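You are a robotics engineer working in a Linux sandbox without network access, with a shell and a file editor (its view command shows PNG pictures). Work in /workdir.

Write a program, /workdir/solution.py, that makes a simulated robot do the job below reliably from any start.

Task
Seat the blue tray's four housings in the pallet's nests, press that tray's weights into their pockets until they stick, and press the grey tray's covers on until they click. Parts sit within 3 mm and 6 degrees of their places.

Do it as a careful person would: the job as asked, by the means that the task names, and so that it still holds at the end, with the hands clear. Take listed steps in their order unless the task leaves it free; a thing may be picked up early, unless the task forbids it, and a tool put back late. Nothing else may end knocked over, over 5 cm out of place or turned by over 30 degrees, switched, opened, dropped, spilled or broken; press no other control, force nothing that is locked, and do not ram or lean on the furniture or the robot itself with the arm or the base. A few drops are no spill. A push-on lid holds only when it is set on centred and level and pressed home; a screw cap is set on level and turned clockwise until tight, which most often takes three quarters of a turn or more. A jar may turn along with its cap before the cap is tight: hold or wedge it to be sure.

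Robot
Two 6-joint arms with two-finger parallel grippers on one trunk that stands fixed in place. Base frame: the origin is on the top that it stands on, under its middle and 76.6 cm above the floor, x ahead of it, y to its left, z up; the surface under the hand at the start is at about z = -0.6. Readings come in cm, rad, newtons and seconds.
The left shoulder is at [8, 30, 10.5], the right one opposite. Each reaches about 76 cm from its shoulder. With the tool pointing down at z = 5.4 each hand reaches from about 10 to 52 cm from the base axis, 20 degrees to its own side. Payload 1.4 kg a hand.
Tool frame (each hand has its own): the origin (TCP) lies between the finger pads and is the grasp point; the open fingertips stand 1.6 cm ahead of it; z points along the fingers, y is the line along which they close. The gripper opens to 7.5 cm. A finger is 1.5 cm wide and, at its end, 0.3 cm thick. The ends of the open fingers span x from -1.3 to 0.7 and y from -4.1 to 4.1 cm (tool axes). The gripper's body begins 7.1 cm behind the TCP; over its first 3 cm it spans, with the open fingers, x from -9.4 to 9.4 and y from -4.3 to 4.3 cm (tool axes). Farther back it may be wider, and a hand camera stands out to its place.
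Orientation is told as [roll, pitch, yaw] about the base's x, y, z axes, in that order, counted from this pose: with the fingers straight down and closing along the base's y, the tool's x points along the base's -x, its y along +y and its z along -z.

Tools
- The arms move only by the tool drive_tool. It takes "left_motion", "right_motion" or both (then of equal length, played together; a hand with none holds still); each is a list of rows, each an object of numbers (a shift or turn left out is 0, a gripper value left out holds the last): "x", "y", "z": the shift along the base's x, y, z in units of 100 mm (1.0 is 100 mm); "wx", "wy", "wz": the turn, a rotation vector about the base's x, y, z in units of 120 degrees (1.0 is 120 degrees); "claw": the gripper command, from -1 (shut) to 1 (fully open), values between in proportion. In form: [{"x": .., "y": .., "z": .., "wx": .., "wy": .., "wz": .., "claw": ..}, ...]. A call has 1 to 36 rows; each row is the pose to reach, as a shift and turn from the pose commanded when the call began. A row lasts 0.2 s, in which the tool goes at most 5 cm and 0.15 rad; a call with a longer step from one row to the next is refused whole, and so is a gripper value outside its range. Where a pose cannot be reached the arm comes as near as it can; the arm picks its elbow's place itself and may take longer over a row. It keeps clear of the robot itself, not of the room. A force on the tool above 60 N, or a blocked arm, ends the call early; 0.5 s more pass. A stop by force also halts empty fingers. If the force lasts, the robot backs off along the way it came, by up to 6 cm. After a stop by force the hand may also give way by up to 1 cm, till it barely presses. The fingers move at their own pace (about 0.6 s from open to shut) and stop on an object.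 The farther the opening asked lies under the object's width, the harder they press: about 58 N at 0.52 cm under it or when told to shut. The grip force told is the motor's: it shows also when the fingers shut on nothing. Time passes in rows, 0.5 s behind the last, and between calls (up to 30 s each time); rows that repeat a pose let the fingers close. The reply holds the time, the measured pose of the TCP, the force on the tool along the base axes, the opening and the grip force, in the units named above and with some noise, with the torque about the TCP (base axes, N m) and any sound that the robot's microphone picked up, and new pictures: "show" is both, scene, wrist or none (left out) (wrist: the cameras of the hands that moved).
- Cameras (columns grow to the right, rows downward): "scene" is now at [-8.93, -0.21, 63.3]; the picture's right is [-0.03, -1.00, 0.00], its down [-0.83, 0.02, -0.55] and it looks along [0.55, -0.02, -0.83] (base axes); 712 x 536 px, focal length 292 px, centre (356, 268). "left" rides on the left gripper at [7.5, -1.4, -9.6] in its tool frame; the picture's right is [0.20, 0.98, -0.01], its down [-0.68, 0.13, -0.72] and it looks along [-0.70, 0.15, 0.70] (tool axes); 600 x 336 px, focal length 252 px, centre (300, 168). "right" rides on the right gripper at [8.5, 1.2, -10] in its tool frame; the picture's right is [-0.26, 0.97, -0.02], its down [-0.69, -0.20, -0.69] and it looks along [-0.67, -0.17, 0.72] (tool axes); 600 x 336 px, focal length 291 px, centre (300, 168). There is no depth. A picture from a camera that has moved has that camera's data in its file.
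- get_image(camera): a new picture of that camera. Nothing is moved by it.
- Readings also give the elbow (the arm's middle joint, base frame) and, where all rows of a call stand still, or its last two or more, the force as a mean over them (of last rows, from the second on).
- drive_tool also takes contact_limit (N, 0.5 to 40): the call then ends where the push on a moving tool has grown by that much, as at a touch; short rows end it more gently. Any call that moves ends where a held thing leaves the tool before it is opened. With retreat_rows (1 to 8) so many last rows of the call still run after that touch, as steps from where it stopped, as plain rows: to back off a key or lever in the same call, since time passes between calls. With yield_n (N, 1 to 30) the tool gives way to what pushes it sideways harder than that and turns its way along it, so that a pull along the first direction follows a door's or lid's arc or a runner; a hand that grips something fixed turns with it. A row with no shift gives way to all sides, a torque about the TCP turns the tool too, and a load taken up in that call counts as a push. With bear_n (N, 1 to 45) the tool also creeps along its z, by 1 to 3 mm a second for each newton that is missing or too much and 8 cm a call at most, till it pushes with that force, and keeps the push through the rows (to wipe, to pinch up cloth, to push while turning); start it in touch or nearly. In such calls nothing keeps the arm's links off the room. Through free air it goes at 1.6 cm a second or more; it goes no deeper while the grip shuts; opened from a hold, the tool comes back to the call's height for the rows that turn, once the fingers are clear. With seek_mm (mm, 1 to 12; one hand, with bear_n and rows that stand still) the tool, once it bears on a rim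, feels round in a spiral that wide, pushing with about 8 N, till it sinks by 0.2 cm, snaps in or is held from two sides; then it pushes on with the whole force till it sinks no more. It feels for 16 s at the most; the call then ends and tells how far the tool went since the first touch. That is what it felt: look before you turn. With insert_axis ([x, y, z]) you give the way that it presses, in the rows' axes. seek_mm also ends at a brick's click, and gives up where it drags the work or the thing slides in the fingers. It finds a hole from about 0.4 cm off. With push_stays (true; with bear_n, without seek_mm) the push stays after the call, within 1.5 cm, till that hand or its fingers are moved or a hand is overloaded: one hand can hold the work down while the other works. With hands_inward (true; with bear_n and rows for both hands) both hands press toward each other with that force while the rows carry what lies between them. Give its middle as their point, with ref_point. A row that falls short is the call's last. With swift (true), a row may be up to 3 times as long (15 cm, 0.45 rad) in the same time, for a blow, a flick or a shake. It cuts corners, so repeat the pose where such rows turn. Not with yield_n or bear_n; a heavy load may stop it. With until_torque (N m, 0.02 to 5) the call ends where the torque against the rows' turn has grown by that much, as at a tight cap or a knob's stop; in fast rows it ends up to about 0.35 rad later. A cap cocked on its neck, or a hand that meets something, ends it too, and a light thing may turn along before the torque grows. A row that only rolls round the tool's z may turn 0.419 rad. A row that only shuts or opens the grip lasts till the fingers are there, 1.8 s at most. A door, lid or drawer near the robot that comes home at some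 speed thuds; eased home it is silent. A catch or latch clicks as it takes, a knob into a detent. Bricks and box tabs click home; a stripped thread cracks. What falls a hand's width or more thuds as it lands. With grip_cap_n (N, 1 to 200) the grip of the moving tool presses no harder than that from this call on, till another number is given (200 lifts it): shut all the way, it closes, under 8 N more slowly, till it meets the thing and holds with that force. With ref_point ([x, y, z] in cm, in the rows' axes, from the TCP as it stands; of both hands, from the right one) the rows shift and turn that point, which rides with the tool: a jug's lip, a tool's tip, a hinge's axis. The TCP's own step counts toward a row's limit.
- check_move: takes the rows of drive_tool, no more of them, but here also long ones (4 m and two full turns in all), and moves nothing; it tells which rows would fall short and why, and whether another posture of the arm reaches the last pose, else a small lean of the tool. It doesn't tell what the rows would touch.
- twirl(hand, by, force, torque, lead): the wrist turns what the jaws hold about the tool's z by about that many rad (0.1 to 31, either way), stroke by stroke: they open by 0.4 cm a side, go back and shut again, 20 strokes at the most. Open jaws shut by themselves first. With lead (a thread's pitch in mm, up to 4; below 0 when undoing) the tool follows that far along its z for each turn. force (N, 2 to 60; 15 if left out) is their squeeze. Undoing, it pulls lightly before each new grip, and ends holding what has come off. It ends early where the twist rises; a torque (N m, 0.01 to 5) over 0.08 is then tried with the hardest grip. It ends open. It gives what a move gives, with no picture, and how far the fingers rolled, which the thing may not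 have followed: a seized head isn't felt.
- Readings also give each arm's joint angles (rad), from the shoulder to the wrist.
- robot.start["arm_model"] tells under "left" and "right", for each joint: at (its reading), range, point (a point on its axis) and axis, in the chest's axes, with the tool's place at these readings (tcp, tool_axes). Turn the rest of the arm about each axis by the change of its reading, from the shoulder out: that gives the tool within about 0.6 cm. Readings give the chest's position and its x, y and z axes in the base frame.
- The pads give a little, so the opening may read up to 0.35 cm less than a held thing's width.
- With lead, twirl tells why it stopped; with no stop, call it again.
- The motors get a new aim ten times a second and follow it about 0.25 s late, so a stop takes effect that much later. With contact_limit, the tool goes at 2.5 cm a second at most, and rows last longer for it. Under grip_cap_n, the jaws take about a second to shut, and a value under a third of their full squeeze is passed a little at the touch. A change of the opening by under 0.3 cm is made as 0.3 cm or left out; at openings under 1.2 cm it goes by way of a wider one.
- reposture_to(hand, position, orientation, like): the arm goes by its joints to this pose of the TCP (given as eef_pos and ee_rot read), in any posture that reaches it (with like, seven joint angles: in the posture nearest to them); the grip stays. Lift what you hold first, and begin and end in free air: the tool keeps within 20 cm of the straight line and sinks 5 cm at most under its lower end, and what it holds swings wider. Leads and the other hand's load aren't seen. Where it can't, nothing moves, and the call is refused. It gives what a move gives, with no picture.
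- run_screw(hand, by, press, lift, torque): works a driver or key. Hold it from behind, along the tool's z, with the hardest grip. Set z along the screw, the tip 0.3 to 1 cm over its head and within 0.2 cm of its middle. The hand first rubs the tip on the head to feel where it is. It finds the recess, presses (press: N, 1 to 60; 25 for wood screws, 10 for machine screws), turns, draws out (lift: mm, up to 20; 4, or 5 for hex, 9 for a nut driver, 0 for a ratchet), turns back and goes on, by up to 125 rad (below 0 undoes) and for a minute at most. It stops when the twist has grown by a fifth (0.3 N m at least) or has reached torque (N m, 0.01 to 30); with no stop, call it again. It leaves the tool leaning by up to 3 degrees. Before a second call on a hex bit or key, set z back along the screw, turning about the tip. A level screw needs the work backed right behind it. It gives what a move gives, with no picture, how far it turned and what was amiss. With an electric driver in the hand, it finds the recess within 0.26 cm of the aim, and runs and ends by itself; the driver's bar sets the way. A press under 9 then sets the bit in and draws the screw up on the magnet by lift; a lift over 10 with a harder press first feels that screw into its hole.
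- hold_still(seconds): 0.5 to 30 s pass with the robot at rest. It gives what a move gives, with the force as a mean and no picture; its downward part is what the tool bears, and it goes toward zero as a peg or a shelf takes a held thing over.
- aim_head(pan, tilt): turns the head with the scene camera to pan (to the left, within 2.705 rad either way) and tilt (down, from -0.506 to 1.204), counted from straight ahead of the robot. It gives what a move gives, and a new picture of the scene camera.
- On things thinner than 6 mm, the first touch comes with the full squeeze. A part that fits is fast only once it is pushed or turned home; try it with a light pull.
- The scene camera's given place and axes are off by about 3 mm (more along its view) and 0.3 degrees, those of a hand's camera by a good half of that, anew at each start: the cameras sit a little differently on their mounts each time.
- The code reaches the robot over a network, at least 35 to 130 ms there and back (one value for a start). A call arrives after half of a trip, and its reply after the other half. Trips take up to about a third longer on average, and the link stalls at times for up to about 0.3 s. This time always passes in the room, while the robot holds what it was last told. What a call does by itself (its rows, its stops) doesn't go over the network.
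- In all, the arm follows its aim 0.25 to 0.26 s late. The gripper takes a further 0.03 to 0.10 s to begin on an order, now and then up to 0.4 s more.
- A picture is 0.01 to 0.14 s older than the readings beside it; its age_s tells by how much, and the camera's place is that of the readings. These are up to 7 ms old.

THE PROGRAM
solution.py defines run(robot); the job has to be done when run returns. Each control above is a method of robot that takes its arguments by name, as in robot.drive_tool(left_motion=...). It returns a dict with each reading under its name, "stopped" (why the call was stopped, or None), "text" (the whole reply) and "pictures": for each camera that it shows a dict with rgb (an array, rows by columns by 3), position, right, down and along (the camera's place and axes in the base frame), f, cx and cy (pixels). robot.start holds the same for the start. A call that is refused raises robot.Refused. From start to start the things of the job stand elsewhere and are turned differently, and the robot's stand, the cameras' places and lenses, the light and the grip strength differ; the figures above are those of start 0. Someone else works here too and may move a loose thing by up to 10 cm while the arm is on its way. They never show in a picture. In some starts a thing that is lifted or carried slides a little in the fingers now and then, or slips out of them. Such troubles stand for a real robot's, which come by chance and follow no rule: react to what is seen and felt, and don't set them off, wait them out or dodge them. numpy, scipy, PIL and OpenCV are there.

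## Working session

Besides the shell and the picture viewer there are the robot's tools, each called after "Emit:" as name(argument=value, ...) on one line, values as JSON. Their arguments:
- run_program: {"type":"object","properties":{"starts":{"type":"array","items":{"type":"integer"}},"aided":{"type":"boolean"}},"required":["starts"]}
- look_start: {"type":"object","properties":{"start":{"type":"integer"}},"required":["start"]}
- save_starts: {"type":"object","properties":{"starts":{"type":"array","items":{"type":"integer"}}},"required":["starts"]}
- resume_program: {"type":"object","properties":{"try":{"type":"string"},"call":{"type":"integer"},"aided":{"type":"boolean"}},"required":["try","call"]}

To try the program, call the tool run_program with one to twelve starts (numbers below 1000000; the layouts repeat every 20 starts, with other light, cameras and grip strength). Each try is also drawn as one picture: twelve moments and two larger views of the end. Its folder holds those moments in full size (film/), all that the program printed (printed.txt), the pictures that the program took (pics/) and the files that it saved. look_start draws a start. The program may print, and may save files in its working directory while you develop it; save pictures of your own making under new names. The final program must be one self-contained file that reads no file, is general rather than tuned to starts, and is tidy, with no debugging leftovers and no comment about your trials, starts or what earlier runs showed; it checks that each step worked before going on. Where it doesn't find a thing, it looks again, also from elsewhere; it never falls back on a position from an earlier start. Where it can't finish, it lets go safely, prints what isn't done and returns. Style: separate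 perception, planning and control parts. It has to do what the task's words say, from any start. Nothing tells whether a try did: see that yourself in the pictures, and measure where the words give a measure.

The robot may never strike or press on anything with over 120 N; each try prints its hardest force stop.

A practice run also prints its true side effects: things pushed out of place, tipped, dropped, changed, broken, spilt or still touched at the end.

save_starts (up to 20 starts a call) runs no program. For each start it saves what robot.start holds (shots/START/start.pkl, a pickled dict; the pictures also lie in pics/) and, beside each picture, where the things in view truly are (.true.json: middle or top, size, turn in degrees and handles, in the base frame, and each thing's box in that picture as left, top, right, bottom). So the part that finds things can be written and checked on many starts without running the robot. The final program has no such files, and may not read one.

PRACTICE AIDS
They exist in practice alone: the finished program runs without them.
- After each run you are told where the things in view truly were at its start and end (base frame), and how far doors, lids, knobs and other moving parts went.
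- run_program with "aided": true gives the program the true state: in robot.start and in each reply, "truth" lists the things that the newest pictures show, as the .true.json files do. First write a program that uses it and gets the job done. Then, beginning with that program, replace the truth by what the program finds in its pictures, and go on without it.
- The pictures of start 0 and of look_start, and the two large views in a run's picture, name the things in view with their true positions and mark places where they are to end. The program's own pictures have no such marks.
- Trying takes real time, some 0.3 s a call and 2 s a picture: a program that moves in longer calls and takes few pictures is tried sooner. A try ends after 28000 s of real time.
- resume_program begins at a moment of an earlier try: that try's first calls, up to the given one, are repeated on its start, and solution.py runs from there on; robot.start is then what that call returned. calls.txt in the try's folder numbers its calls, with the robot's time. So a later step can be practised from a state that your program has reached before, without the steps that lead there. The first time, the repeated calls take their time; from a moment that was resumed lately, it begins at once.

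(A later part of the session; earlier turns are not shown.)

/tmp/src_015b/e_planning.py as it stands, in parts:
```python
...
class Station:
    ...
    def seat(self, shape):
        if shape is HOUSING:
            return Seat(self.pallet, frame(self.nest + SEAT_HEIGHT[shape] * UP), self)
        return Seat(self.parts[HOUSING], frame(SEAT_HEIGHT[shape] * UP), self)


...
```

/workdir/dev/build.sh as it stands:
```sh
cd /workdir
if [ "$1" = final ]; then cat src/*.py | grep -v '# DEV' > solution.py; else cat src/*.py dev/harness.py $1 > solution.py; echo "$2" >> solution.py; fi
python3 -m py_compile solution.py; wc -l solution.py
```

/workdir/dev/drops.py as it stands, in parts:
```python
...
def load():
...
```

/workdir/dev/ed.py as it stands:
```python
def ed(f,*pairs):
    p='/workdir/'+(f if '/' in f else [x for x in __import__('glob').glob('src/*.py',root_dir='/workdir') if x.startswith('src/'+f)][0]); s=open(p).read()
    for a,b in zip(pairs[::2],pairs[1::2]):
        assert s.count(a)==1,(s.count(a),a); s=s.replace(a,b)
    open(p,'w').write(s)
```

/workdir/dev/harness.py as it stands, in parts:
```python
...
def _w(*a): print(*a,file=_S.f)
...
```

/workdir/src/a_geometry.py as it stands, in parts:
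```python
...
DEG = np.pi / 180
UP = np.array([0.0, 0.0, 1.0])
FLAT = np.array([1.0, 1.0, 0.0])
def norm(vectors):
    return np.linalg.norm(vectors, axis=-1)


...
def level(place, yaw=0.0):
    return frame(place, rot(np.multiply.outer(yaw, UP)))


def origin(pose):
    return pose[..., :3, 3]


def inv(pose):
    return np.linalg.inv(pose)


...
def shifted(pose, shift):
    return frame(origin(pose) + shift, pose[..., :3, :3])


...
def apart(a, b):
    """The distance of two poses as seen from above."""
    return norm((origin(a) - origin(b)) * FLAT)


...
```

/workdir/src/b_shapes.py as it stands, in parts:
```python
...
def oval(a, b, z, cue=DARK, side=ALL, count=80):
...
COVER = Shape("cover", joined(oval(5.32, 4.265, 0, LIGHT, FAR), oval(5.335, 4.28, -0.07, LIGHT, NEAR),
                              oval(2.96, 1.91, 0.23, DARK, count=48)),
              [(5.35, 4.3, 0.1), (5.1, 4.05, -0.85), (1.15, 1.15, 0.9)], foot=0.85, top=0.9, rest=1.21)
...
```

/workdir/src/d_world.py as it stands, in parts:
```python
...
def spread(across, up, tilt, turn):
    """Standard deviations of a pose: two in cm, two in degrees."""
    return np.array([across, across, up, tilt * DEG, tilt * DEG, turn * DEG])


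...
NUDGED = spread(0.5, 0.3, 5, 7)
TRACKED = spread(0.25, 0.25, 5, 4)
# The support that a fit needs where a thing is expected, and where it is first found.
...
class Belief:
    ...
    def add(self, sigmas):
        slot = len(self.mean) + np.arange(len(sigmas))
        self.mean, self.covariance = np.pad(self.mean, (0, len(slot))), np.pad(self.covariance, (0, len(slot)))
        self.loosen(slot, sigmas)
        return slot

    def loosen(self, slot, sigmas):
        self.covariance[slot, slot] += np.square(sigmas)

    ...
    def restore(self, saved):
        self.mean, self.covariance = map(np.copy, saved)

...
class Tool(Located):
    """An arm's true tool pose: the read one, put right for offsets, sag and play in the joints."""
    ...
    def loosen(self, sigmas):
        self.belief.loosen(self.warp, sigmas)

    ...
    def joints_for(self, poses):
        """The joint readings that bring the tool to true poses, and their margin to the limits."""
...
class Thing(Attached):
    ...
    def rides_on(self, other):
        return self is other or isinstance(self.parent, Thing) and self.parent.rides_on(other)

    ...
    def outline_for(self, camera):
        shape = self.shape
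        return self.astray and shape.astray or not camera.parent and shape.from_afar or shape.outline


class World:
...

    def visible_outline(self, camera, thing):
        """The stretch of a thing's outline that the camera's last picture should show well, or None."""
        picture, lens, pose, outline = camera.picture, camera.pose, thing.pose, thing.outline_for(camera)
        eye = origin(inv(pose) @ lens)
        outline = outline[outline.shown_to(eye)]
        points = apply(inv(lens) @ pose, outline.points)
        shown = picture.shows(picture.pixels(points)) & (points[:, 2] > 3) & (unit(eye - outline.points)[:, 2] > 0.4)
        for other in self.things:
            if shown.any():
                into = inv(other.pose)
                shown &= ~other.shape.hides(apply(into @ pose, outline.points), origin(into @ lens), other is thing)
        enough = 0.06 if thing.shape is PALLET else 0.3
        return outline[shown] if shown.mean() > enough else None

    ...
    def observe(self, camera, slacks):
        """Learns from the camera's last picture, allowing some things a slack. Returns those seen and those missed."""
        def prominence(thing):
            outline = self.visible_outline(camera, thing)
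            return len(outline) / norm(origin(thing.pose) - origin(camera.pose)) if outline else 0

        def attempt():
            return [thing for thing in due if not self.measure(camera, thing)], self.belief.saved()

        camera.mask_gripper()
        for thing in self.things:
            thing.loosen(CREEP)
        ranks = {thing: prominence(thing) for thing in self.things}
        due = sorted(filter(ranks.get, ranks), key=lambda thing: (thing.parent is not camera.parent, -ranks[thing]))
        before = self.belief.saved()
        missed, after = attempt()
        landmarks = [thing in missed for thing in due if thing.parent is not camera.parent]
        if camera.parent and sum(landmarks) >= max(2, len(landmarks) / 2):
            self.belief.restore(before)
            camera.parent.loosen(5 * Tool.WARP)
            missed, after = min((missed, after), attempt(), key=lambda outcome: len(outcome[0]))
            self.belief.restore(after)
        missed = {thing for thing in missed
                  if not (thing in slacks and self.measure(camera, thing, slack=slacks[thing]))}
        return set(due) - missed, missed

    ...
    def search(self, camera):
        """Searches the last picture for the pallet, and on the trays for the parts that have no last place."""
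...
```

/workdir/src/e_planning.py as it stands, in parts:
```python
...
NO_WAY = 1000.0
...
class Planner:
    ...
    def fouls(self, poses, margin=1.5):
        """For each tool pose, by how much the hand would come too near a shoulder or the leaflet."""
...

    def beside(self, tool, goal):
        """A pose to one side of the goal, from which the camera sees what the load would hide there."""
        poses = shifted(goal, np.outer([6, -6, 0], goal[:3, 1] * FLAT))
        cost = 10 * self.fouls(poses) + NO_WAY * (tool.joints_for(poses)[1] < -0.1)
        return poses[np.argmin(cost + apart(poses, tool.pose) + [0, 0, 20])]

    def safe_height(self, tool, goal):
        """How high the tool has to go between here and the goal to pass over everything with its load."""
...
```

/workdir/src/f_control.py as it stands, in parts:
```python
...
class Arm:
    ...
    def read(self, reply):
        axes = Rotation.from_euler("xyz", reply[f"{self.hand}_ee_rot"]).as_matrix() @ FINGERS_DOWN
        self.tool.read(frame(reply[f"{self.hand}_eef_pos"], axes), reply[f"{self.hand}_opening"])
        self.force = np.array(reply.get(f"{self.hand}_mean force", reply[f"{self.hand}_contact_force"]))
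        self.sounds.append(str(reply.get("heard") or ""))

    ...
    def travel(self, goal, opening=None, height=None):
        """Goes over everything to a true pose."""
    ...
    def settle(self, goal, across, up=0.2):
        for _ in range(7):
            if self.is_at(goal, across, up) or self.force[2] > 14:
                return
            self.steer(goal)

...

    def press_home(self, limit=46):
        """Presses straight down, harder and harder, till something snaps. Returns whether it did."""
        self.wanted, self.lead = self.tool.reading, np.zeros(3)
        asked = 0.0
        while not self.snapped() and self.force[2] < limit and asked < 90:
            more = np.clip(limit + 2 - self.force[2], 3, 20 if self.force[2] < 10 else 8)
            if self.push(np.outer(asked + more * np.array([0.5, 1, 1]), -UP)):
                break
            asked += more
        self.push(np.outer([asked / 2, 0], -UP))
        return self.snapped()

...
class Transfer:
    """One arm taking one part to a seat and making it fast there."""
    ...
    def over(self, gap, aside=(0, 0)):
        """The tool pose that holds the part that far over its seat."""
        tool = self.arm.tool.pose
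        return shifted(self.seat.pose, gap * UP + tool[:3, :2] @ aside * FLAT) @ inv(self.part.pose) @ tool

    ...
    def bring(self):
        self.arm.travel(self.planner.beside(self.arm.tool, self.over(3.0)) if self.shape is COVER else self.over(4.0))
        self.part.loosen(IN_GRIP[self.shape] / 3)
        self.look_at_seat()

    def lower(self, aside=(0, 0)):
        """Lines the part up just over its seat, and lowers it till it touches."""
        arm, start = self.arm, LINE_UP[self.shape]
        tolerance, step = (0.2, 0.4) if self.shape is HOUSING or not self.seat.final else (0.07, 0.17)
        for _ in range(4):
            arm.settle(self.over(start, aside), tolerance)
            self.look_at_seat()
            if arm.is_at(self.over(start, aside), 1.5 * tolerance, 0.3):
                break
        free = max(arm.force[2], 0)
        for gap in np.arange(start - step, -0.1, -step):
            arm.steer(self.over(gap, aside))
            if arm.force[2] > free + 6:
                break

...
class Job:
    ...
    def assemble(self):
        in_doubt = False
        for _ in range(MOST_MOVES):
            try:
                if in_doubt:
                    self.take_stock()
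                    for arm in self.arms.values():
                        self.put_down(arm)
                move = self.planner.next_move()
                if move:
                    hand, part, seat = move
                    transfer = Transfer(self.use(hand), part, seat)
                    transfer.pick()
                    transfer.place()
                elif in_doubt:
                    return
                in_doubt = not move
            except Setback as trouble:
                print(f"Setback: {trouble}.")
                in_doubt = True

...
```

```bash
cd /workdir && cat > dev/covz.py <<'E'
import glob,re,numpy as np
ok=[];bad=[];FF={'C':[],'W':[]}
for f in sorted(glob.glob('runs/01[0-9]_start*/out.txt')+glob.glob('runs/0[2-9]*_start*/out.txt')):
    L=open(f).read().split('\n'); cur=None
    for i,l in enumerate(L):
        m=re.match(r'> lower \w+ (\w)',l)
        if m: cur=m.group(1)
        if 'snap' in l and 'push' in l and cur in FF: FF[cur].append(int(re.search(r'F \[(.*?)\]',l).group(1).split()[2]))
        if l.startswith('< lower') and cur=='C' and 'push' in L[i+1]:
            o=np.array(re.search(r'\[(.*?)\]',l).group(1).split(),float); j=i+1; s=False
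            while 'push' in L[j]: s|='snap' in L[j]; j+=1
            (ok if s else bad).append(o[1])
print('ok',np.sort(ok)); print('bad',np.sort(bad)); print({k:np.sort(v) for k,v in FF.items()})
E
python3 dev/covz.py
```

```text
ok [0.01 0.01 0.01 0.01 0.02 0.02 0.03 0.03 0.03 0.04 0.04 0.04 0.05 0.05
 0.05 0.05 0.05 0.05 0.05 0.06 0.06 0.06 0.06 0.06 0.06 0.06 0.07 0.07
 0.07 0.07 0.07 0.07 0.07 0.07 0.08 0.08 0.08 0.08 0.08 0.08 0.09 0.09
 0.09 0.09 0.09 0.09 0.09 0.1  0.1  0.1  0.1  0.1  0.1  0.1  0.11 0.11
 0.12 0.12 0.12 0.13 0.13 0.14 0.14 0.17 0.17 0.19 0.2  0.27 0.36]
bad [-0.07 -0.02  0.06  0.17  0.17  0.18  0.19  0.2   0.21  0.21  0.22  0.23
  0.24  0.25  0.28  0.29  0.29  0.29  0.39  0.4   0.4   0.44  0.44  0.5
  0.61  0.8   1.06]
{'C': array([19, 20, 24, 24, 24, 25, 25, 25, 25, 25, 25, 25, 26, 26, 26, 26, 26,
       26, 26, 26, 26, 26, 26, 26, 26, 26, 27, 27, 27, 27, 27, 27, 27, 27,
       27, 27, 27, 27, 27, 27, 28, 28, 28, 28, 28, 28, 29, 29, 30, 30, 33,
       33, 34, 34, 34, 34, 34, 34, 35, 35, 38, 38, 38, 39, 40, 41, 44, 45,
       45, 46]), 'W': array([10, 18, 23, 23, 24, 24, 24, 24, 25, 25, 25, 25, 26, 26, 26, 26, 26,
       26, 26, 26, 26, 26, 26, 26, 26, 26, 27, 27, 27, 27, 27, 27, 27, 27,
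       27, 27, 27, 27, 28, 28, 28, 28, 28, 28, 28, 28, 28, 29, 29, 29, 31,
       32, 32, 32, 32, 33, 33, 33, 33, 34, 34, 34, 34, 34, 35, 35, 36, 36,
       36, 36, 37, 38, 40])}
```

```bash
cd /workdir && cat >> dev/covz.py <<'E'
for f in sorted(glob.glob('runs/01[0-9]_start*/out.txt')+glob.glob('runs/0[2-9]*_start*/out.txt')):
    L=open(f).read().split('\n'); cur=None; out=[]
    for i,l in enumerate(L):
        m=re.match(r'> lower \w+ (\w)',l)
        if m: cur=m.group(1)
        if l.startswith('< lower') and cur=='C' and 'push' in L[i+1]:
            o=np.array(re.search(r'\[(.*?)\]',l).group(1).split(),float); j=i+1; s=[]
            while 'push' in L[j+1]: s.append(re.search(r'F \[(.*?)\]',L[j]).group(1).split()[2]+('*' if 'snap' in L[j] else '')); j+=1
            out.append(f"{o[1]:.2f}:"+','.join(s[-2:]))
    if out: print(f.split('/')[1],' '.join(out))
E
python3 dev/covz.py | grep start
```

```text
013_start7 0.01:26*
015_start0 0.08:25,30* 0.40:46,54 0.14:29,33* 0.12:35,46* 0.09:32,44*
015_start10 0.10:27* 0.20:27* 0.61:47,54 0.80:41,60 1.06:47,56 0.40:48,49 0.04:26* -0.07:47,50 0.06:38,50
015_start14 0.19:27* 0.50:36,49 0.25:48,20 0.22:33,50 0.21:47,19 0.24:46,50 0.21:47,52 -0.02:38,49 0.28:46,58
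015_start7 0.07:26* 0.01:26* 0.09:27* 0.29:44,49
016_start4 0.05:27* 0.27:18,19* 0.06:24* 0.09:26*
016_start6 0.10:29* 0.17:26* 0.05:27* 0.05:30*
016_start8 0.29:48,18 0.17:47,50 0.23:33,50 0.17:45,52 0.18:36,50 0.13:38* 0.14:27* 0.05:27,41*
019_start11 0.01:26* 0.36:20* 0.03:26* 0.05:25*
019_start13 0.06:28* 0.17:28,34* 0.12:28,35* 0.07:27,38*
019_start16 0.02:26* 0.04:27*
019_start18 0.10:29* 0.09:28* 0.07:26* 0.07:27*
019_start19 0.20:45,50 0.10:28,35* 0.08:34,45* 0.19:40,56 0.44:44,50 0.13:27,34* 0.06:32,40*
019_start3 0.11:25,34* 0.10:24* 0.06:25* 0.08:25*
020_start20 0.39:35,50 0.08:25* 0.09:26* 0.06:28* 0.09:25*
020_start21 0.08:26* 0.10:24* 0.07:27* 0.05:26*
020_start22 0.08:28* 0.04:27* 0.05:27* 0.07:27*
020_start25 0.07:26,34* 0.44:42,50 0.03:33,45* 0.29:45,52 0.03:25,39* 0.12:26,33*
020_start28 0.07:29,38* 0.09:28* 0.06:28,34* 0.10:26,34*
020_start34 0.01:25* 0.06:27* 0.11:26* 0.02:28*
```

```bash
cd /workdir && python3 - <<'E'
exec(open('dev/ed.py').read())
ed('f', "def press_home(self, limit=46):", "def press_home(self, limit=48):",
 "more = np.clip(limit + 2 - self.force[2], 3,", "more = np.clip(0.6 * (limit - self.force[2]), 3,")
E
cat > dev/inject2.py <<'E'

# ---- makes the pallet seem to have been moved during some carries
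def _inject2():
    place=Transfer.bring; st=dict(rng=None,done=set())
    def moved(T):
        W=T.world; st['rng']=rng=st['rng'] or np.random.default_rng(int(abs(origin(W.pallet.pose)[0])*1000))
        if T.part not in st['done'] and T.seat.final and rng.random()<.4:
            d=np.array([rng.uniform(-6,1),rng.uniform(-7,7),0])*rng.choice([.2,.5,1]); a=rng.uniform(-12,12)
            W.pallet.anchor=shifted(W.pallet.anchor@level((0,0,0),a*DEG),d); _w('INJECTED pallet',d,a)
        st['done'].add(T.part)
        return place(T)
    Transfer.bring=moved
_inject2()
E
sh dev/build.sh dev/inject2.py
```

```text
1838 solution.py
```

Emit:
run_program(starts=[23,24,26,27], aided=true)

```text
start 23: the program ran to its end; ended at 924 s after 570 calls; force stops 0; side effects: none; picture: runs/021_start23/film.png
truly, at the start (base frame, cm): nest pallet middle [27.9, -22.9, 1.0], turned -94.0 degrees; speaker housing middle [24.7, 1.2, 2.3], turned -67.0 degrees; speaker housing middle [24.5, 12.1, 2.3], turned -6.0 degrees; speaker housing middle [37.7, -3.3, 2.3], turned 145.0 degrees; speaker housing middle [39.1, 8.2, 2.3], turned -166.0 degrees; ballast weight middle [46.9, -5.9, 1.6], turned 170.0 degrees; housing cover middle [32.8, -41.8, 1.0], turned -82.0 degrees; ballast weight middle [47.9, -0.5, 1.6], turned -3.0 degrees; housing cover middle [31.8, -53.0, 1.0], turned 178.0 degrees; ballast weight middle [48.5, 5.3, 1.6], turned 171.0 degrees; ballast weight middle [48.5, 9.8, 1.6], turned 165.0 degrees; housing cover middle [19.4, -50.8, 1.0], turned -5.0 degrees; leaflet middle [51.7, -34.3, 13.0], turned -96.0 degrees; mobile phone middle [39.3, 20.0, 0.6], turned -95.0 degrees; work board middle [41.1, 13.3, -0.1], turned -96.0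 degrees; counter reset button middle [51.5, 47.5, 7.1], slid to -0.0 (shut 0.0, open 0.4)
truly, at the end (base frame, cm): nest pallet middle [27.9, -22.9, 1.0], turned -94.0 degrees; speaker housing middle [34.5, -18.2, 2.7], turned 176.0 degrees; speaker housing middle [21.3, -27.5, 2.7], turned 177.0 degrees; speaker housing middle [33.6, -28.5, 2.7], turned 176.0 degrees; speaker housing middle [22.2, -17.3, 2.7], turned -3.0 degrees; housing cover middle [34.7, -18.2, 4.9], turned -6.0 degrees; ballast weight middle [34.5, -18.2, 2.8], turned -7.0 degrees; housing cover middle [33.4, -28.5, 4.9], turned 175.0 degrees; ballast weight middle [22.2, -17.3, 2.8], turned 175.0 degrees; housing cover middle [22.0, -17.3, 4.9], turned 175.0 degrees; ballast weight middle [21.3, -27.5, 2.8], turned 177.0 degrees; housing cover middle [21.5, -27.6, 4.9], turned -5.0 degrees; kitchen scale tare button middle [26.4, 46.0, 1.6], slid to -0.0 (shut 0.0, open 0.2); cover tray middle [25.5, -46.7, 0.2], turned -96.0 degrees; kitchen scale middle [34.4, 52.4, 0.6], turned -84.0 degrees; steel weight middle [25.8, -66.4, 1.3], turned -11.0 degrees
truly, parts that move: counter reset button slides from 0 (shut) to 4 (open) mm: -0 at the start, -0 to -0 on the way, -0 at the end; kitchen scale tare button slides from 0 (shut) to 2 (open) mm: -0 at the start, -0 to -0 on the way, -0 at the end
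All housings are seated, with their weights stuck and their covers clicked on.
real 1201 cpu 114

start 24: the program ran to its end; ended at 1151 s after 871 calls; force stops 0; side effects: none; picture: runs/021_start24/film.png
truly, at the start (base frame, cm): nest pallet middle [30.8, -7.8, 0.4], turned -91.0 degrees; speaker housing middle [26.4, 12.7, 1.7], turned 82.0 degrees; speaker housing middle [26.7, 24.4, 1.7], turned -24.0 degrees; speaker housing middle [38.6, 13.1, 1.7], turned 99.0 degrees; speaker housing middle [38.6, 24.7, 1.7], turned -165.0 degrees; ballast weight middle [48.2, 12.0, 1.0], turned 19.0 degrees; housing cover middle [38.1, -25.3, 0.4], turned -4.0 degrees; ballast weight middle [48.9, 16.7, 1.0], turned 3.0 degrees; housing cover middle [37.0, -37.0, 0.4], turned -175.0 degrees; ballast weight middle [48.0, 21.8, 1.0], turned 3.0 degrees; housing cover middle [24.3, -26.5, 0.4], turned 176.0 degrees; ballast weight middle [48.2, 27.7, 1.0], turned -7.0 degrees; housing cover middle [23.1, -37.0, 0.4], turned 171.0 degrees; work board middle [39.7, 29.9, -0.7], turned -90.0 degrees; mobile phone middle [37.2, 36.3, 0.0], turned -89.0 degrees; housing tray middle [35.3, 19.0, 0.1], turned 92.0 degrees
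truly, at the end (base frame, cm): nest pallet middle [30.8, -7.8, 0.4], turned -91.0 degrees; speaker housing middle [36.9, -13.2, 2.2], turned -1.0 degrees; speaker housing middle [24.6, -2.4, 2.2], turned -2.0 degrees; speaker housing middle [24.4, -12.8, 2.2], turned 179.0 degrees; speaker housing middle [37.1, -2.7, 2.2], turned 179.0 degrees; ballast weight middle [36.9, -13.2, 2.2], turned 1.0 degrees; housing cover middle [37.3, -2.7, 4.3], turned -1.0 degrees; housing cover middle [36.7, -13.2, 4.3], turned -180.0 degrees; ballast weight middle [24.4, -12.8, 2.2], turned 178.0 degrees; housing cover middle [24.4, -2.4, 4.3], turned 178.0 degrees; ballast weight middle [24.6, -2.4, 2.2], turned -5.0 degrees; housing cover middle [24.2, -12.8, 4.3], turned 177.0 degrees; steel weight middle [23.9, -53.8, 0.7], turned 43.0 degrees; steel weight middle [25.1, -54.7, 1.1], turned 30.0 degrees; steel weight middle [23.8, -57.1, 0.5], turned 1.0 degrees; steel weight middle [28.5, -56.6, 1.8], turned -61.0 degrees
truly, parts that move: kitchen scale tare button slides from 0 (shut) to 2 (open) mm: -0 at the start, -0 to -0 on the way, -0 at the end
All housings are seated, with their weights stuck and their covers clicked on.
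real 1706 cpu 118

start 26: the program ran to its end; ended at 716 s after 480 calls; force stops 0; side effects: none; picture: runs/021_start26/film.png
truly, at the start (base frame, cm): nest pallet middle [32.3, -2.8, 0.4], turned -90.0 degrees; speaker housing middle [31.1, 18.0, 1.8], turned 158.0 degrees; speaker housing middle [27.9, 30.9, 1.8], turned -8.0 degrees; speaker housing middle [43.4, 18.7, 1.8], turned -30.0 degrees; speaker housing middle [41.5, 30.1, 1.8], turned -48.0 degrees; ballast weight middle [52.2, 15.4, 1.0], turned -175.0 degrees; housing cover middle [39.6, -22.0, 0.5], turned -61.0 degrees; ballast weight middle [51.8, 20.8, 1.0], turned -178.0 degrees; housing cover middle [40.1, -33.0, 0.5], turned -162.0 degrees; ballast weight middle [52.6, 25.2, 1.0], turned 168.0 degrees; housing cover middle [26.1, -21.1, 0.5], turned 174.0 degrees; ballast weight middle [52.4, 30.4, 1.0], turned -158.0 degrees; housing cover middle [27.2, -33.1, 0.5], turned 141.0 degrees; housing tray middle [39.2, 23.5, 0.2], turned 88.0 degrees; work board middle [44.7, 33.6, -0.6], turned -92.0 degrees; cover tray middle [32.6, -27.3, -0.4], turned -92.0 degrees
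truly, at the end (base frame, cm): nest pallet middle [32.3, -2.8, 0.4], turned -90.0 degrees; speaker housing middle [26.2, -8.0, 2.2], turned 180.0 degrees; speaker housing middle [26.0, 2.3, 2.2], turned 0.0 degrees; speaker housing middle [38.6, -8.0, 2.2], turned 0.0 degrees; speaker housing middle [38.4, 2.4, 2.2], turned 0.0 degrees; ballast weight middle [38.6, -8.0, 2.2], turned 180.0 degrees; housing cover middle [38.8, -8.0, 4.3], turned 0.0 degrees; housing cover middle [38.6, 2.4, 4.3], turned 1.0 degrees; ballast weight middle [38.4, 2.4, 2.2], turned -179.0 degrees; housing cover middle [25.8, 2.3, 4.3], turned 180.0 degrees; housing cover middle [26.0, -8.0, 4.3], turned 179.0 degrees; steel weight middle [25.2, -52.7, 0.5], turned -1.0 degrees; steel weight middle [25.5, -49.4, 0.7], turned 40.0 degrees; steel weight middle [25.0, -56.2, 0.7], turned -67.0 degrees; steel weight middle [26.6, -50.4, 1.1], turned 28.0 degrees; steel weight middle [29.0, -53.3, 1.1], turned -170.0 degrees
truly, parts that move: kitchen scale tare button slides from 0 (shut) to 2 (open) mm: -0 at the start, -0 to -0 on the way, -0 at the end
All housings are seated, with their weights stuck and their covers clicked on.
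real 1025 cpu 87

start 27: the program ran to its end; ended at 1919 s after 1327 calls; force stops 0; side effects: none; picture: runs/021_start27/film.png
truly, at the start (base frame, cm): nest pallet middle [34.1, 5.3, 0.9], turned -93.0 degrees; speaker housing middle [31.5, 24.8, 2.2], turned 1.0 degrees; speaker housing middle [29.9, 37.8, 2.2], turned -5.0 degrees; speaker housing middle [43.6, 24.2, 2.2], turned -51.0 degrees; speaker housing middle [44.3, 36.8, 2.2], turned -171.0 degrees; ballast weight middle [53.3, 21.2, 1.4], turned -7.0 degrees; housing cover middle [39.0, -14.8, 0.9], turned 43.0 degrees; ballast weight middle [53.2, 26.0, 1.4], turned 163.0 degrees; housing cover middle [37.6, -26.5, 0.9], turned 164.0 degrees; ballast weight middle [53.9, 31.2, 1.4], turned -167.0 degrees; housing cover middle [23.9, -10.9, 1.0], turned 109.0 degrees; ballast weight middle [54.6, 36.7, 1.4], turned 8.0 degrees; housing cover middle [24.0, -25.0, 0.9], turned 161.0 degrees; housing tray middle [40.6, 30.1, 0.6], turned 85.0 degrees; steel weight middle [31.7, -39.9, 1.2], turned -11.0 degrees; work board middle [46.6, 39.9, -0.2], turned -95.0 degrees
truly, at the end (base frame, cm): nest pallet middle [34.1, 5.3, 0.9], turned -93.0 degrees; speaker housing middle [27.6, 0.4, 2.6], turned -2.0 degrees; speaker housing middle [28.2, 10.8, 2.6], turned -1.0 degrees; speaker housing middle [40.1, -0.2, 2.6], turned -2.0 degrees; speaker housing middle [40.5, 10.1, 2.6], turned 176.0 degrees; housing cover middle [40.3, -0.2, 4.7], turned -2.0 degrees; housing cover middle [27.4, 0.4, 4.7], turned 177.0 degrees; housing cover middle [40.3, 10.1, 4.7], turned 179.0 degrees; housing cover middle [28.4, 10.8, 4.7], turned -1.0 degrees; power bank middle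 [15.4, -67.5, 0.7], turned -92.0 degrees; steel weight middle [23.7, -56.0, 1.7], turned -50.0 degrees; steel weight middle [24.0, -57.1, 1.2], turned -157.0 degrees; steel weight middle [25.2, -59.6, 1.4], turned 21.0 degrees; steel weight middle [23.4, -53.6, 0.9], turned 8.0 degrees; steel weight middle [25.0, -53.6, 2.0], turned 77.0 degrees; steel weight middle [25.0, -54.1, 1.5], turned 129.0 degrees
truly, parts that move: kitchen scale tare button slides from 0 (shut) to 2 (open) mm: -0 at the start, -0 to -0 on the way, -0 at the end
All housings are seated, with their weights stuck and their covers clicked on.
real 2928 cpu 222
```

```bash
cd /workdir && for s in 24 27; do grep -E "INJECTED|PRINT Setback: |^> transfer|^> track|^< transfer" runs/021_start$s/out.txt | cut -c1-90 | sed 's/PRINT Setback: //; s/transfer/T/; s/offset//' | awk '{printf "%s%s", ($0 ~ /^> T/ ? "\n" : " | "), substr($0,1,46)}'; echo; done
```

```text
> T left H4 [ 24.37 -12.83   3.89] | a housing isn't where it was seen. | > track_down [38.57 13.29 -0.92]
> T left H4 [ 24.4  -12.89   3.89] | < T  [0.08 0.03 0.29 0.81] [ 0.03 -0.08  0.03]
> T right H2 [ 36.87 -13.16   3.91] | INJECTED pallet [-0.7  -2.83  0.  ] 5.86532267 | the seat for a housing isn't where it was.
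> T right H2 [ 36.83 -13.16   3.88] | < T  [0.1  0.03 0.4  1.8 ] [ 0.02 -0.09  0.03]
> T left H3 [24.59 -2.4   3.87] | < T  [0.03 0.01 0.22 0.02] [-0.03 -0.02  0.01]
> T left H5 [37.07 -2.68  3.89] | < T  [0.09 0.02 0.11 1.03] [0.09 0.   0.02]
> T left W6 [ 24.33 -12.97   2.46] | INJECTED pallet [-0.58  0.99  0.  ] -3.1343096 | < T  [0.23 0.1  2.57 0.44] [-0.03  0.23  0.1 ]
> T right W6 [ 23.58 -11.62   2.49] | < T  [0. 0. 0. 0.] [ 0. -0.  0.]
> T left W7 [24.24 -1.27  2.54] | INJECTED pallet [-1.08  0.63  0.  ] -3.1841825 | the seat for a weight isn't where it was.
> T left W7 [23.38 -0.46  2.72] | < T  [0.17 0.16 1.6  0.05] [-0.09  0.15  0.16]
> T right W7 [23.42 -0.55  2.69] | < T  [ 0.07 -0.15  2.88  1.86] [-0.05  0.05 -0
> T left W7 [23.6  -0.98  2.7 ] | < T  [ 0.09 -0.04  5.11  0.57] [-0.09  0.   -0
> T right W7 [23.6  -1.13  2.73] | < T  [0.1  0.01 3.48 0.58] [-0.07 -0.07  0.01]
> T left W7 [23.64 -1.19  2.68] | < T  [ 0.08 -0.04  5.2   0.  ] [-0.08 -0.01 -0
> T right W7 [23.67 -1.23  2.74] | < T  [0. 0. 0. 0.] [-0.  0.  0.]
> T left W9 [36.28 -2.26  2.79] | INJECTED pallet [-0.03 -1.1   0.  ] 7.60872948 | < T  [0. 0. 0. 0.] [0. 0. 0.]
> T left W8 [26.34 12.82  0.73] | < T  [0.16 0.02 0.55 0.  ] [0.15 0.04 0.02]
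> T right W8 [ 36.6  -13.03   2.8 ] | < T  [0. 0. 0. 0.] [ 0. -0.  0.]
> T right C13 [23.8  -3.17  4.45] | < T  [0. 0. 0. 0.] [0. 0. 0.]
> T right C12 [36.49 -2.85  4.53] | < T  [0.35 0.17 5.43 0.3 ] [-0.04 -0.35  0.17]
> T right C12 [36.36 -2.89  4.57] | < T  [0. 0. 0. 0.] [0. 0. 0.]
> T right C10 [ 24.02 -12.85   4.6 ] | < T  [ 0. -0.  0.  0.] [ 0.  0. -0.]
> T right C11 [ 36.57 -13.2    4.53] | < T  [ 0. -0.  0.  0.] [-0. -0. -0.]

> T left H5 [28.1   0.36  4.22] | < T  [0.03 0.01 0.22 0.02] [-0.02 -0.03  0.01]
> T left H4 [40.58 -0.18  4.22] | INJECTED pallet [-0.66 -0.88  0.  ] -6.2132465 | the seat for a housing isn't where it was.
> T left H4 [40.62 -0.24  4.34] | < T  [0.04 0.02 0.18 0.59] [ 0.02 -0.03  0.02]
> T left H2 [28.54 10.77  4.33] | INJECTED pallet [-2.72 -2.21  0.  ] -6.4273725 | the seat for a housing isn't where it was.
> T left H2 [28.57 10.78  4.34] | < T  [0.04 0.01 0.16 0.67] [ 0.02 -0.04  0.01]
> T left H3 [41.06 10.28  4.32] | INJECTED pallet [ 0.58 -2.13  0.  ] -6.8984302 | < T  [ 1.12  0.79 13.57  8.58] [-0.49  1.01  0
> T left H3 [42.24  7.61  4.26] | the seat for a housing isn't where it was.
> T left H3 [42.24  7.67  4.25] | the seat for a housing isn't where it was.
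> T left H3 [40.99 10.26  4.32] | < T  [0.03 0.02 0.12 2.13] [ 0.01 -0.03  0.02]
> T left W7 [27.96  0.36  2.86] | INJECTED pallet [-1.96  1.42  0.  ] 8.40734131 | < T  [0.58 0.36 0.13 0.13] [0.13 0.57 0.36]
> T left W7 [26.78  0.89  2.93] | < T  [0. 0. 0. 0.] [-0. -0.  0.]
> T left W8 [25.97 11.23  3.03] | < T  [0. 0. 0. 0.] [0. 0. 0.]
> T left W9 [39.24  1.69  2.9 ] | INJECTED pallet [-2.05 -2.38  0.  ] -0.1135027 | the seat for a weight isn't where it was.
> T left W9 [36.55  9.7   2.89] | a weight isn't where it was seen. | > track_down [29.38 38.48 -0.45]
> T left W9 [41.01 10.19  2.86] | < T  [ 0. -0.  0.  0.] [ 0.  0. -0.]
> T left W6 [40.52 -0.16  2.88] | INJECTED pallet [-0.92  0.05  0.  ] -3.5584864 | < T  [0. 0. 0. 0.] [0. 0. 0.]
> T right C12 [28.01 11.08  4.62] | INJECTED pallet [-1.25 -3.73  0.  ] -3.6847330 | < T  [0.52 0.01 6.77 2.9 ] [ 0.23 -0.47  0.01]
> T left C12 [27.44  8.25  4.5 ] | < T  [ 0. -0.  0.  0.] [-0.  0. -0.]
> T left C10 [39.86  7.42  4.4 ] | < T  [0. 0. 0. 0.] [0. 0. 0.]
> T right C11 [27.34 -0.71  4.52] | INJECTED pallet [-0.77 -0.65  0.  ] -4.3579458 | the seat for a cover isn't where it was.
> T right C11 [26.38 -1.19  4.64] | < T  [0. 0. 0. 0.] [0. 0. 0.]
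> T right C13 [38.79 -2.64  4.61] | INJECTED pallet [-2.41  1.55  0.  ] -1.6325490 | the seat for a cover isn't where it was.
> T right C13 [36.25 -1.13  4.57] | the seat for a cover isn't where it was.
> T right C13 [36.35 -1.08  4.58] | the seat for a cover isn't where it was.
> T right C13 [36.47 -1.05  4.54] | the seat for a cover isn't where it was.
> T right C13 [36.65 -1.08  4.54] | the seat for a cover isn't where it was.
> T right C13 [36.72 -1.08  4.53] | < T  [0.53 0.14 0.58 0.22] [-0.45 -0.28  0.15]
> T left C13 [38.13 -0.75  4.54] | < T  [0. 0. 0. 0.] [0. 0. 0.]
```

```bash
cd /workdir && grep -A7 "INJECTED" runs/021_start27/out.txt | grep -E "INJECTED|LOOK" | cut -c1-330; python3 - <<'E'
import glob,re
for f in sorted(glob.glob('runs/019_start*/out.txt')+glob.glob('runs/020_start*/out.txt')):
    L=open(f).read().split('\n')
    for i,l in enumerate(L):
        if 'LOOK' in l:
            n=re.findall(r' ([A-Z]\d+):',l)
            if len(n)>len(set(n)): print(f.split('/')[1],L[i-1].split()[2],l[:230])
E
```

```text
INJECTED pallet [-0.66 -0.88  0.  ] -6.213246524068878
  #48 LOOK H4:90/0.68/2 P0:182/0.46/26 C13:52/0.98/0 W9:60/0.80/0 W7:60/0.90/0
  #50 LOOK P0:507/0.44/5 C10:128/0.93/1 C12:128/0.91/0 C13:128/0.92/0 C11:128/0.84/0 H5:73/0.40/0 H4:80/0.42/0 H2:80/0.99/2 H3:80/0.85/0 W9:60/0.83/1 W7:60/1.00/0 W8:60/0.97/1 W6:60/0.90/0
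INJECTED pallet [-2.72 -2.21  0.  ] -6.427372516152929
  #100 LOOK H2:89/0.79/9 H4:120/0.39/7 P0:81/0.25/7 H5:41/0.41/2 H3:53/0.91/1 W7:38/0.92/0 W8:25/1.00/0 H2:89/0.79/9 H4:120/0.88/24 P0:80/0.88/18 H5:56/0.96/6 W7:48/0.46/3
INJECTED pallet [ 0.58 -2.13  0.  ] -6.898430233788475
  #151 LOOK H3:88/1.00/1 W9:60/0.82/0 W7:60/1.00/0 W8:60/0.95/0 W6:30/0.70/0
INJECTED pallet [-1.96  1.42  0.  ] 8.40734131765787
  #261 LOOK W7:26/0.92/1 H2:120/0.28/2 H5:93/0.38/2 P0:94/0.28/11 C13:108/0.94/1 H3:42/0.40/1 W7:26/0.92/1 H2:120/0.78/14 H5:95/0.61/15 P0:120/0.42/3 C13:108/0.55/29
INJECTED pallet [-2.05 -2.38  0.  ] -0.11350278565722505
  #355 LOOK W9:21/0.90/4 H3:120/0.33/2 H4:94/0.37/5 P0:64/0.19/2 C13:71/0.93/0 W9:21/0.90/4 H3:120/0.50/15 H4:94/0.48/9 P0:64/0.38/20 C13:71/0.92/0
INJECTED pallet [-0.92  0.05  0.  ] -3.55848642514157
  #442 LOOK W6:24/1.00/1 H3:120/0.66/11 H4:92/0.33/3 P0:51/0.06/3 C13:79/0.92/3 W9:60/0.98/10
INJECTED pallet [-1.25 -3.73  0.  ] -3.6847330892238315
  #489 LOOK C12:91/0.96/1 H2:74/0.32/10 H5:46/0.12/2 C10:53/0.98/0 W8:27/0.22/3 C12:91/0.96/1 H2:74/0.78/13 C10:49/0.23/1 W8:60/1.00/8
INJECTED pallet [-0.77 -0.65  0.  ] -4.357945816216638
  #825 LOOK C11:96/0.94/0 C13:128/0.99/14 C12:113/0.58/36 P0:64/0.35/16 H5:38/0.34/2 W7:28/0.29/5 C11:96/0.94/0 C13:128/0.98/1 C12:114/0.55/18 P0:65/0.37/7 W7:28/0.57/20
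  #827 LOOK P0:181/0.23/1 C12:128/0.24/1 C10:128/0.28/0 C11:128/0.20/1 C13:128/0.92/1 H5:74/0.36/0 H4:77/0.21/1 W7:60/0.63/3 W6:60/0.20/0 H3:31/0.45/0 H2:27/0.33/0
INJECTED pallet [-2.41  1.55  0.  ] -1.6325490543533014
  #888 LOOK C13:101/0.94/0 H4:55/0.29/11 W6:53/0.47/14 C13:101/0.94/0 H4:55/0.71/14 W6:60/0.63/11
019_start13 H3:80/0.99/1   #180 LOOK H3:107/0.73/5 W6:58/0.41/3 W9:60/0.17/14 H4:43/1.00/3 W7:60/0.33/4 H3:107/0.96/1 W6:59/0.49/3 W9:60/0.43/5 H4:45/1.00/4 W7:60/0.33/4
019_start13 face.travel.slippery   #182 LOOK H3:115/0.95/10 W6:60/0.30/12 W9:60/0.33/4 W7:49/0.39/3 H3:115/1.00/2 W6:60/0.38/8 W9:60/0.52/6 W7:46/0.61/4
019_start16 bring.travel.slippery   #158 LOOK W6:46/0.35/1 C12:128/0.97/1 H2:70/0.00/0 H5:54/0.51/5 H4:69/0.13/1 C10:53/0.94/2 P0:42/0.12/0 C13:48/1.00/0 W6:46/0.35/1 C12:128/0.97/0 H2:69/0.00/1 H5:54/0.52/0 H4:69/0.10/0 C10:53/0.94/0 P0:42/0.12/0 C13:48/1.00/0 W6
019_start16 face.travel.slippery   #354 LOOK H4:81/0.79/8 P0:69/0.46/1 H3:71/0.54/13 H4:81/0.91/5 P0:67/0.51/4 H3:63/0.79/9
```

```bash
cd /workdir && python3 - <<'E'
exec(open('dev/ed.py').read())
ed('d', '''    def visible_outline(self, camera, thing):
        """The stretch of a thing's outline that the camera's last picture should show well, or None."""
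        picture, lens, pose, outline = camera.picture, camera.pose, thing.pose, thing.outline_for(camera)
''','''    def visible_outline(self, camera, thing, move=np.eye(4)):
        """The stretch of a thing's outline that a camera should show well, after a move of its hand; or None."""
        picture, lens, pose, outline = camera.picture, move @ camera.pose, thing.pose, thing.outline_for(camera)
''',
'''                into = inv(other.pose)
''','''                into = inv(move @ other.pose if other.parent is camera.parent else other.pose)
''',
'''        landmarks = [thing in missed for thing in due if thing.parent is not camera.parent]
        if camera.parent and sum(landmarks) >= max(2, len(landmarks) / 2):
            self.belief.restore(before)
            camera.parent.loosen(5 * Tool.WARP)
            missed, after = min((missed, after), attempt(), key=lambda outcome: len(outcome[0]))
            self.belief.restore(after)
''','''        suspects = ((self.pallet, SHOVED, [thing for thing in due if thing.rides_on(self.pallet)]),
                    (camera.parent, 5 * Tool.WARP, [thing for thing in due if thing.parent is not camera.parent]))
        for suspect, sigmas, witnesses in suspects:
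            if suspect and sum(thing in missed for thing in witnesses) >= max(2, len(witnesses) / 2):
                self.belief.restore(before)
                suspect.loosen(sigmas)
                outcome = attempt()
                if len(outcome[0]) <= len(missed) - 2:
                    missed, after = outcome
                self.belief.restore(after)
''',
'''        """Learns from the camera's last picture, allowing some things a slack. Returns those seen and those missed."""
''','''        """Learns from the camera's last picture, allowing some things a slack. Returns those seen and those missed.

        Where many are missed at once, it tries whether a shift of the pallet or of the hand accounts for that.
        """
''',
'''TRACKED = spread''','''SHOVED = spread(1.6, 0, 0, 7)
TRACKED = spread''')
ed('e', '''    def beside(self, tool, goal):
        """A pose to one side of the goal, from which the camera sees what the load would hide there."""
        poses = shifted(goal, np.outer([6, -6, 0], goal[:3, 1] * FLAT))
        cost = 10 * self.fouls(poses) + NO_WAY * (tool.joints_for(poses)[1] < -0.1)
        return poses[np.argmin(cost + apart(poses, tool.pose) + [0, 0, 20])]
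''','''    def outlook(self, camera, goal, thing):
        """A tool pose over the goal or a little beside it, from which its camera sees a thing past the load."""
        tool = camera.parent
        shifts = np.r_[np.zeros((1, 3)), oval(3, 3, 0, count=8).points, oval(6, 6, 0, count=12).points]
        poses = shifted(goal, shifts + max(self.safe_height(tool, goal) - goal[2, 3], 0) * UP)
        shown = [len(self.world.visible_outline(camera, thing, pose @ inv(tool.pose)) or ()) for pose in poses]
        cost = norm(shifts) - np.minimum(shown, 80) / 6
        return poses[np.argmin(cost + 10 * self.fouls(poses, margin=3) + NO_WAY * (tool.joints_for(poses)[1] < -0.1))]
''')
ed('f', '''        self.arm.travel(self.planner.beside(self.arm.tool, self.over(3.0)) if self.shape is COVER else self.over(4.0))
''','''        goal = self.over(3.5)
        self.arm.travel(self.planner.outlook(self.arm.camera, goal, self.seat.parent) if self.seat.final else goal)
''',
'''        for _ in range(4):
            arm.settle(self.over(start, aside), tolerance)
''','''        arm.travel(self.over(start, aside))
        for _ in range(4):
            arm.settle(self.over(start, aside), tolerance)
''')
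E
sh dev/build.sh && export OMP_NUM_THREADS=1 && timeout 500 python3 dev/fake.py 3 2>&1 | tail -3; grep -B1 -A8 "^> place" out.txt | grep -v err | cut -c1-150 | tail -22; cat dev/fake.py | head -30
```

```text
1838 solution.py
Not done: 2 cover(s)
real 45 cpu 45
time 399.8500000000002 calls 289 0
# dry run: perfect arm, first scene picture, vision stubbed out
import sys,os,pickle; s=int(sys.argv[1]); os.makedirs('/tmp/fake',exist_ok=True); os.chdir('/tmp/fake')
exec(open('/workdir/solution.py').read())
st=pickle.load(open(f'/workdir/shots/{s}/start.pkl','rb'))
if s in(1,7,10,14): st['pictures']['scene']=pickle.load(open(f'/workdir/runs/011_start{s}/log.pkl','rb'))[2][1]['pictures']['scene']
class R:
    class Refused(Exception): pass
    start=st; r={k:v for k,v in st.items() if k!='pictures'}; r['text']=''; r['stopped']=None
    def get_image(s,camera): return dict(pictures=st['pictures'])
    def drive_tool(s,**kw):
        h='left' if 'left_motion' in kw else 'right'; rows=kw[h+'_motion']; r=s.r
        M=np.array([[x[k] for k in('x','y','z','wx','wy','wz')] for x in rows]); P=frame(r[h+'_eef_pos']+10*M[:,:3],rot(M[:,3:]*120*DEG)@Rotation.from_euler('xyz',r[h+'_ee_rot']).as_matrix()@FINGERS_DOWN)
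        assert norm(np.diff(np.r_[[[0,0,0]],M[:,:3]],axis=0)).max()<.5 and len(rows)<=36
        q,m=_S.job.world.tools[h].chain.inverse(P)
        if m.min()<0: _w('UNREACHABLE',m.min(),q[m.argmin()])
        r[h+'_eef_pos']=origin(P[-1]); r[h+'_ee_rot']=Rotation.from_matrix(P[-1,:3,:3]@FINGERS_DOWN).as_euler('xyz'); r['time']+=.2*len(rows)+.65
        if 'claw' in rows[-1]:
            o=(rows[-1]['claw']+1)*3.75; w=[g.width for G in GRASPS.values() for g in G if abs(g.opening-r[h+'_opening'])<1e-6]
            r[h+'_opening']=w[0] if o==0 and w and any(f.name=='pick' for f in _tb.extract_stack()) else o
        r['heard']='snap' if any(f.name=='push' for f in _tb.extract_stack()) else None
        return dict(r)
_tk=Camera.take; Camera.take=lambda s,d:None if s.parent and s.picture else _tk(s,d)
World.observe=lambda s,c,*a,**k:(set(s.things),set()); _overlay=lambda *a:None; _S.save=False
run(R()); print('time',R.r['time'],'calls',_S.n,open('out.txt').read().count('UNREACH'))grep: out.txt: No such file or directory
```

```bash
cd /workdir && grep -B6 "PRINT" /tmp/fake/out.txt | cut -c1-170 | head -40; grep -A1 "^> place" /tmp/fake/out.txt | cut -c1-70 | paste - - - | head -20
```

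```text
  #287 t395 inspect.face.travel l7 [36.74  3.73 13.  ] e [ 0. -0. -0.] F [0 0 0] o 7.5 
  #288 LOOK
< take_stock missing C12 C13
> stand_down
  #289 t400 stand_down.park.travel l20 [19.07 52.72 14.76] e [ 0. -0. -0.] F [0 0 0] o 7.5 
> stand_down
PRINT Not done: 2 cover(s)
PRINT real 45 cpu 45
PRINT time 399.8500000000002 calls 289 0
> place right H2 [ 33.73 -28.63   4.56]	  #39 t80 place.bring.travel r13 [ 32.29 -29.89   9.1 ] e [ 0. -0.  0.	--
> place right H5 [ 21.26 -27.69   4.56]	  #57 t103 place.bring.travel r22 [ 21.95 -23.63   9.48] e [ 0. -0.  0	--
> place left H4 [ 22.06 -17.22   4.56]	  #76 t132 place.bring.travel l36 [28.29 -9.09  9.72] e [ 6.17  3.99 -	--
> place right H3 [ 34.53 -18.16   4.56]	  #97 t169 place.bring.travel r15 [ 33.09 -19.43   9.52] e [ 0. -0.  0	--
> place right W9 [ 33.73 -28.63   3.06]	  #115 t189 place.bring.travel r15 [ 33.45 -28.61   7.7 ] e [ 0. -0.  	--
> place left W6 [ 22.06 -17.22   3.06]	  #142 t221 place.bring.travel l15 [ 21.41 -17.21   7.89] e [ 0. -0.  	--
> place left W7 [24.64  1.36  1.03]	  #168 t249 place.bring.travel l11 [24.24  1.53  5.91] e [ 0. -0.  0.]	--
> place right W7 [ 21.26 -27.69   3.06]	  #185 t274 place.bring.travel r15 [ 21.27 -27.64   7.73] e [ 0. -0. -	--
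> place right W8 [ 34.53 -18.16   3.06]	  #211 t302 place.bring.travel r15 [ 34.1  -18.13   7.67] e [ 0. -0. -	--
> place right C10 [ 21.26 -27.69   4.81]	  #237 t330 place.bring.travel r15 [ 22.88 -21.85  10.11] e [ 0. -0. -	--
> place right C11 [ 33.73 -28.63   4.81]	  #260 t356 place.bring.travel r15 [ 30.64 -26.93   9.99] e [ 0. -0. -	
```

```bash
cd /workdir && sh dev/build.sh dev/inject2.py; cat > dev/flow.sh <<'E'
for d in "$@"; do echo "== $d"; grep -E "INJECTED|PRINT Setback: |^> transfer|^> track|^< transfer|^> lower" $d/out.txt | cut -c1-90 | sed 's/PRINT Setback: //; s/> transfer/T/; s/< transfer offset//; s/> lower.*/L/; s/\[ *-\?0\. .*0\.\]/ok/' | awk '{printf "%s%s", ($0 ~ /^T/ ? "\n" : " | "), substr($0,1,$0 ~ /^T/ ? 12 : 46)}'; echo; done
E
```

```text
1851 solution.py
```

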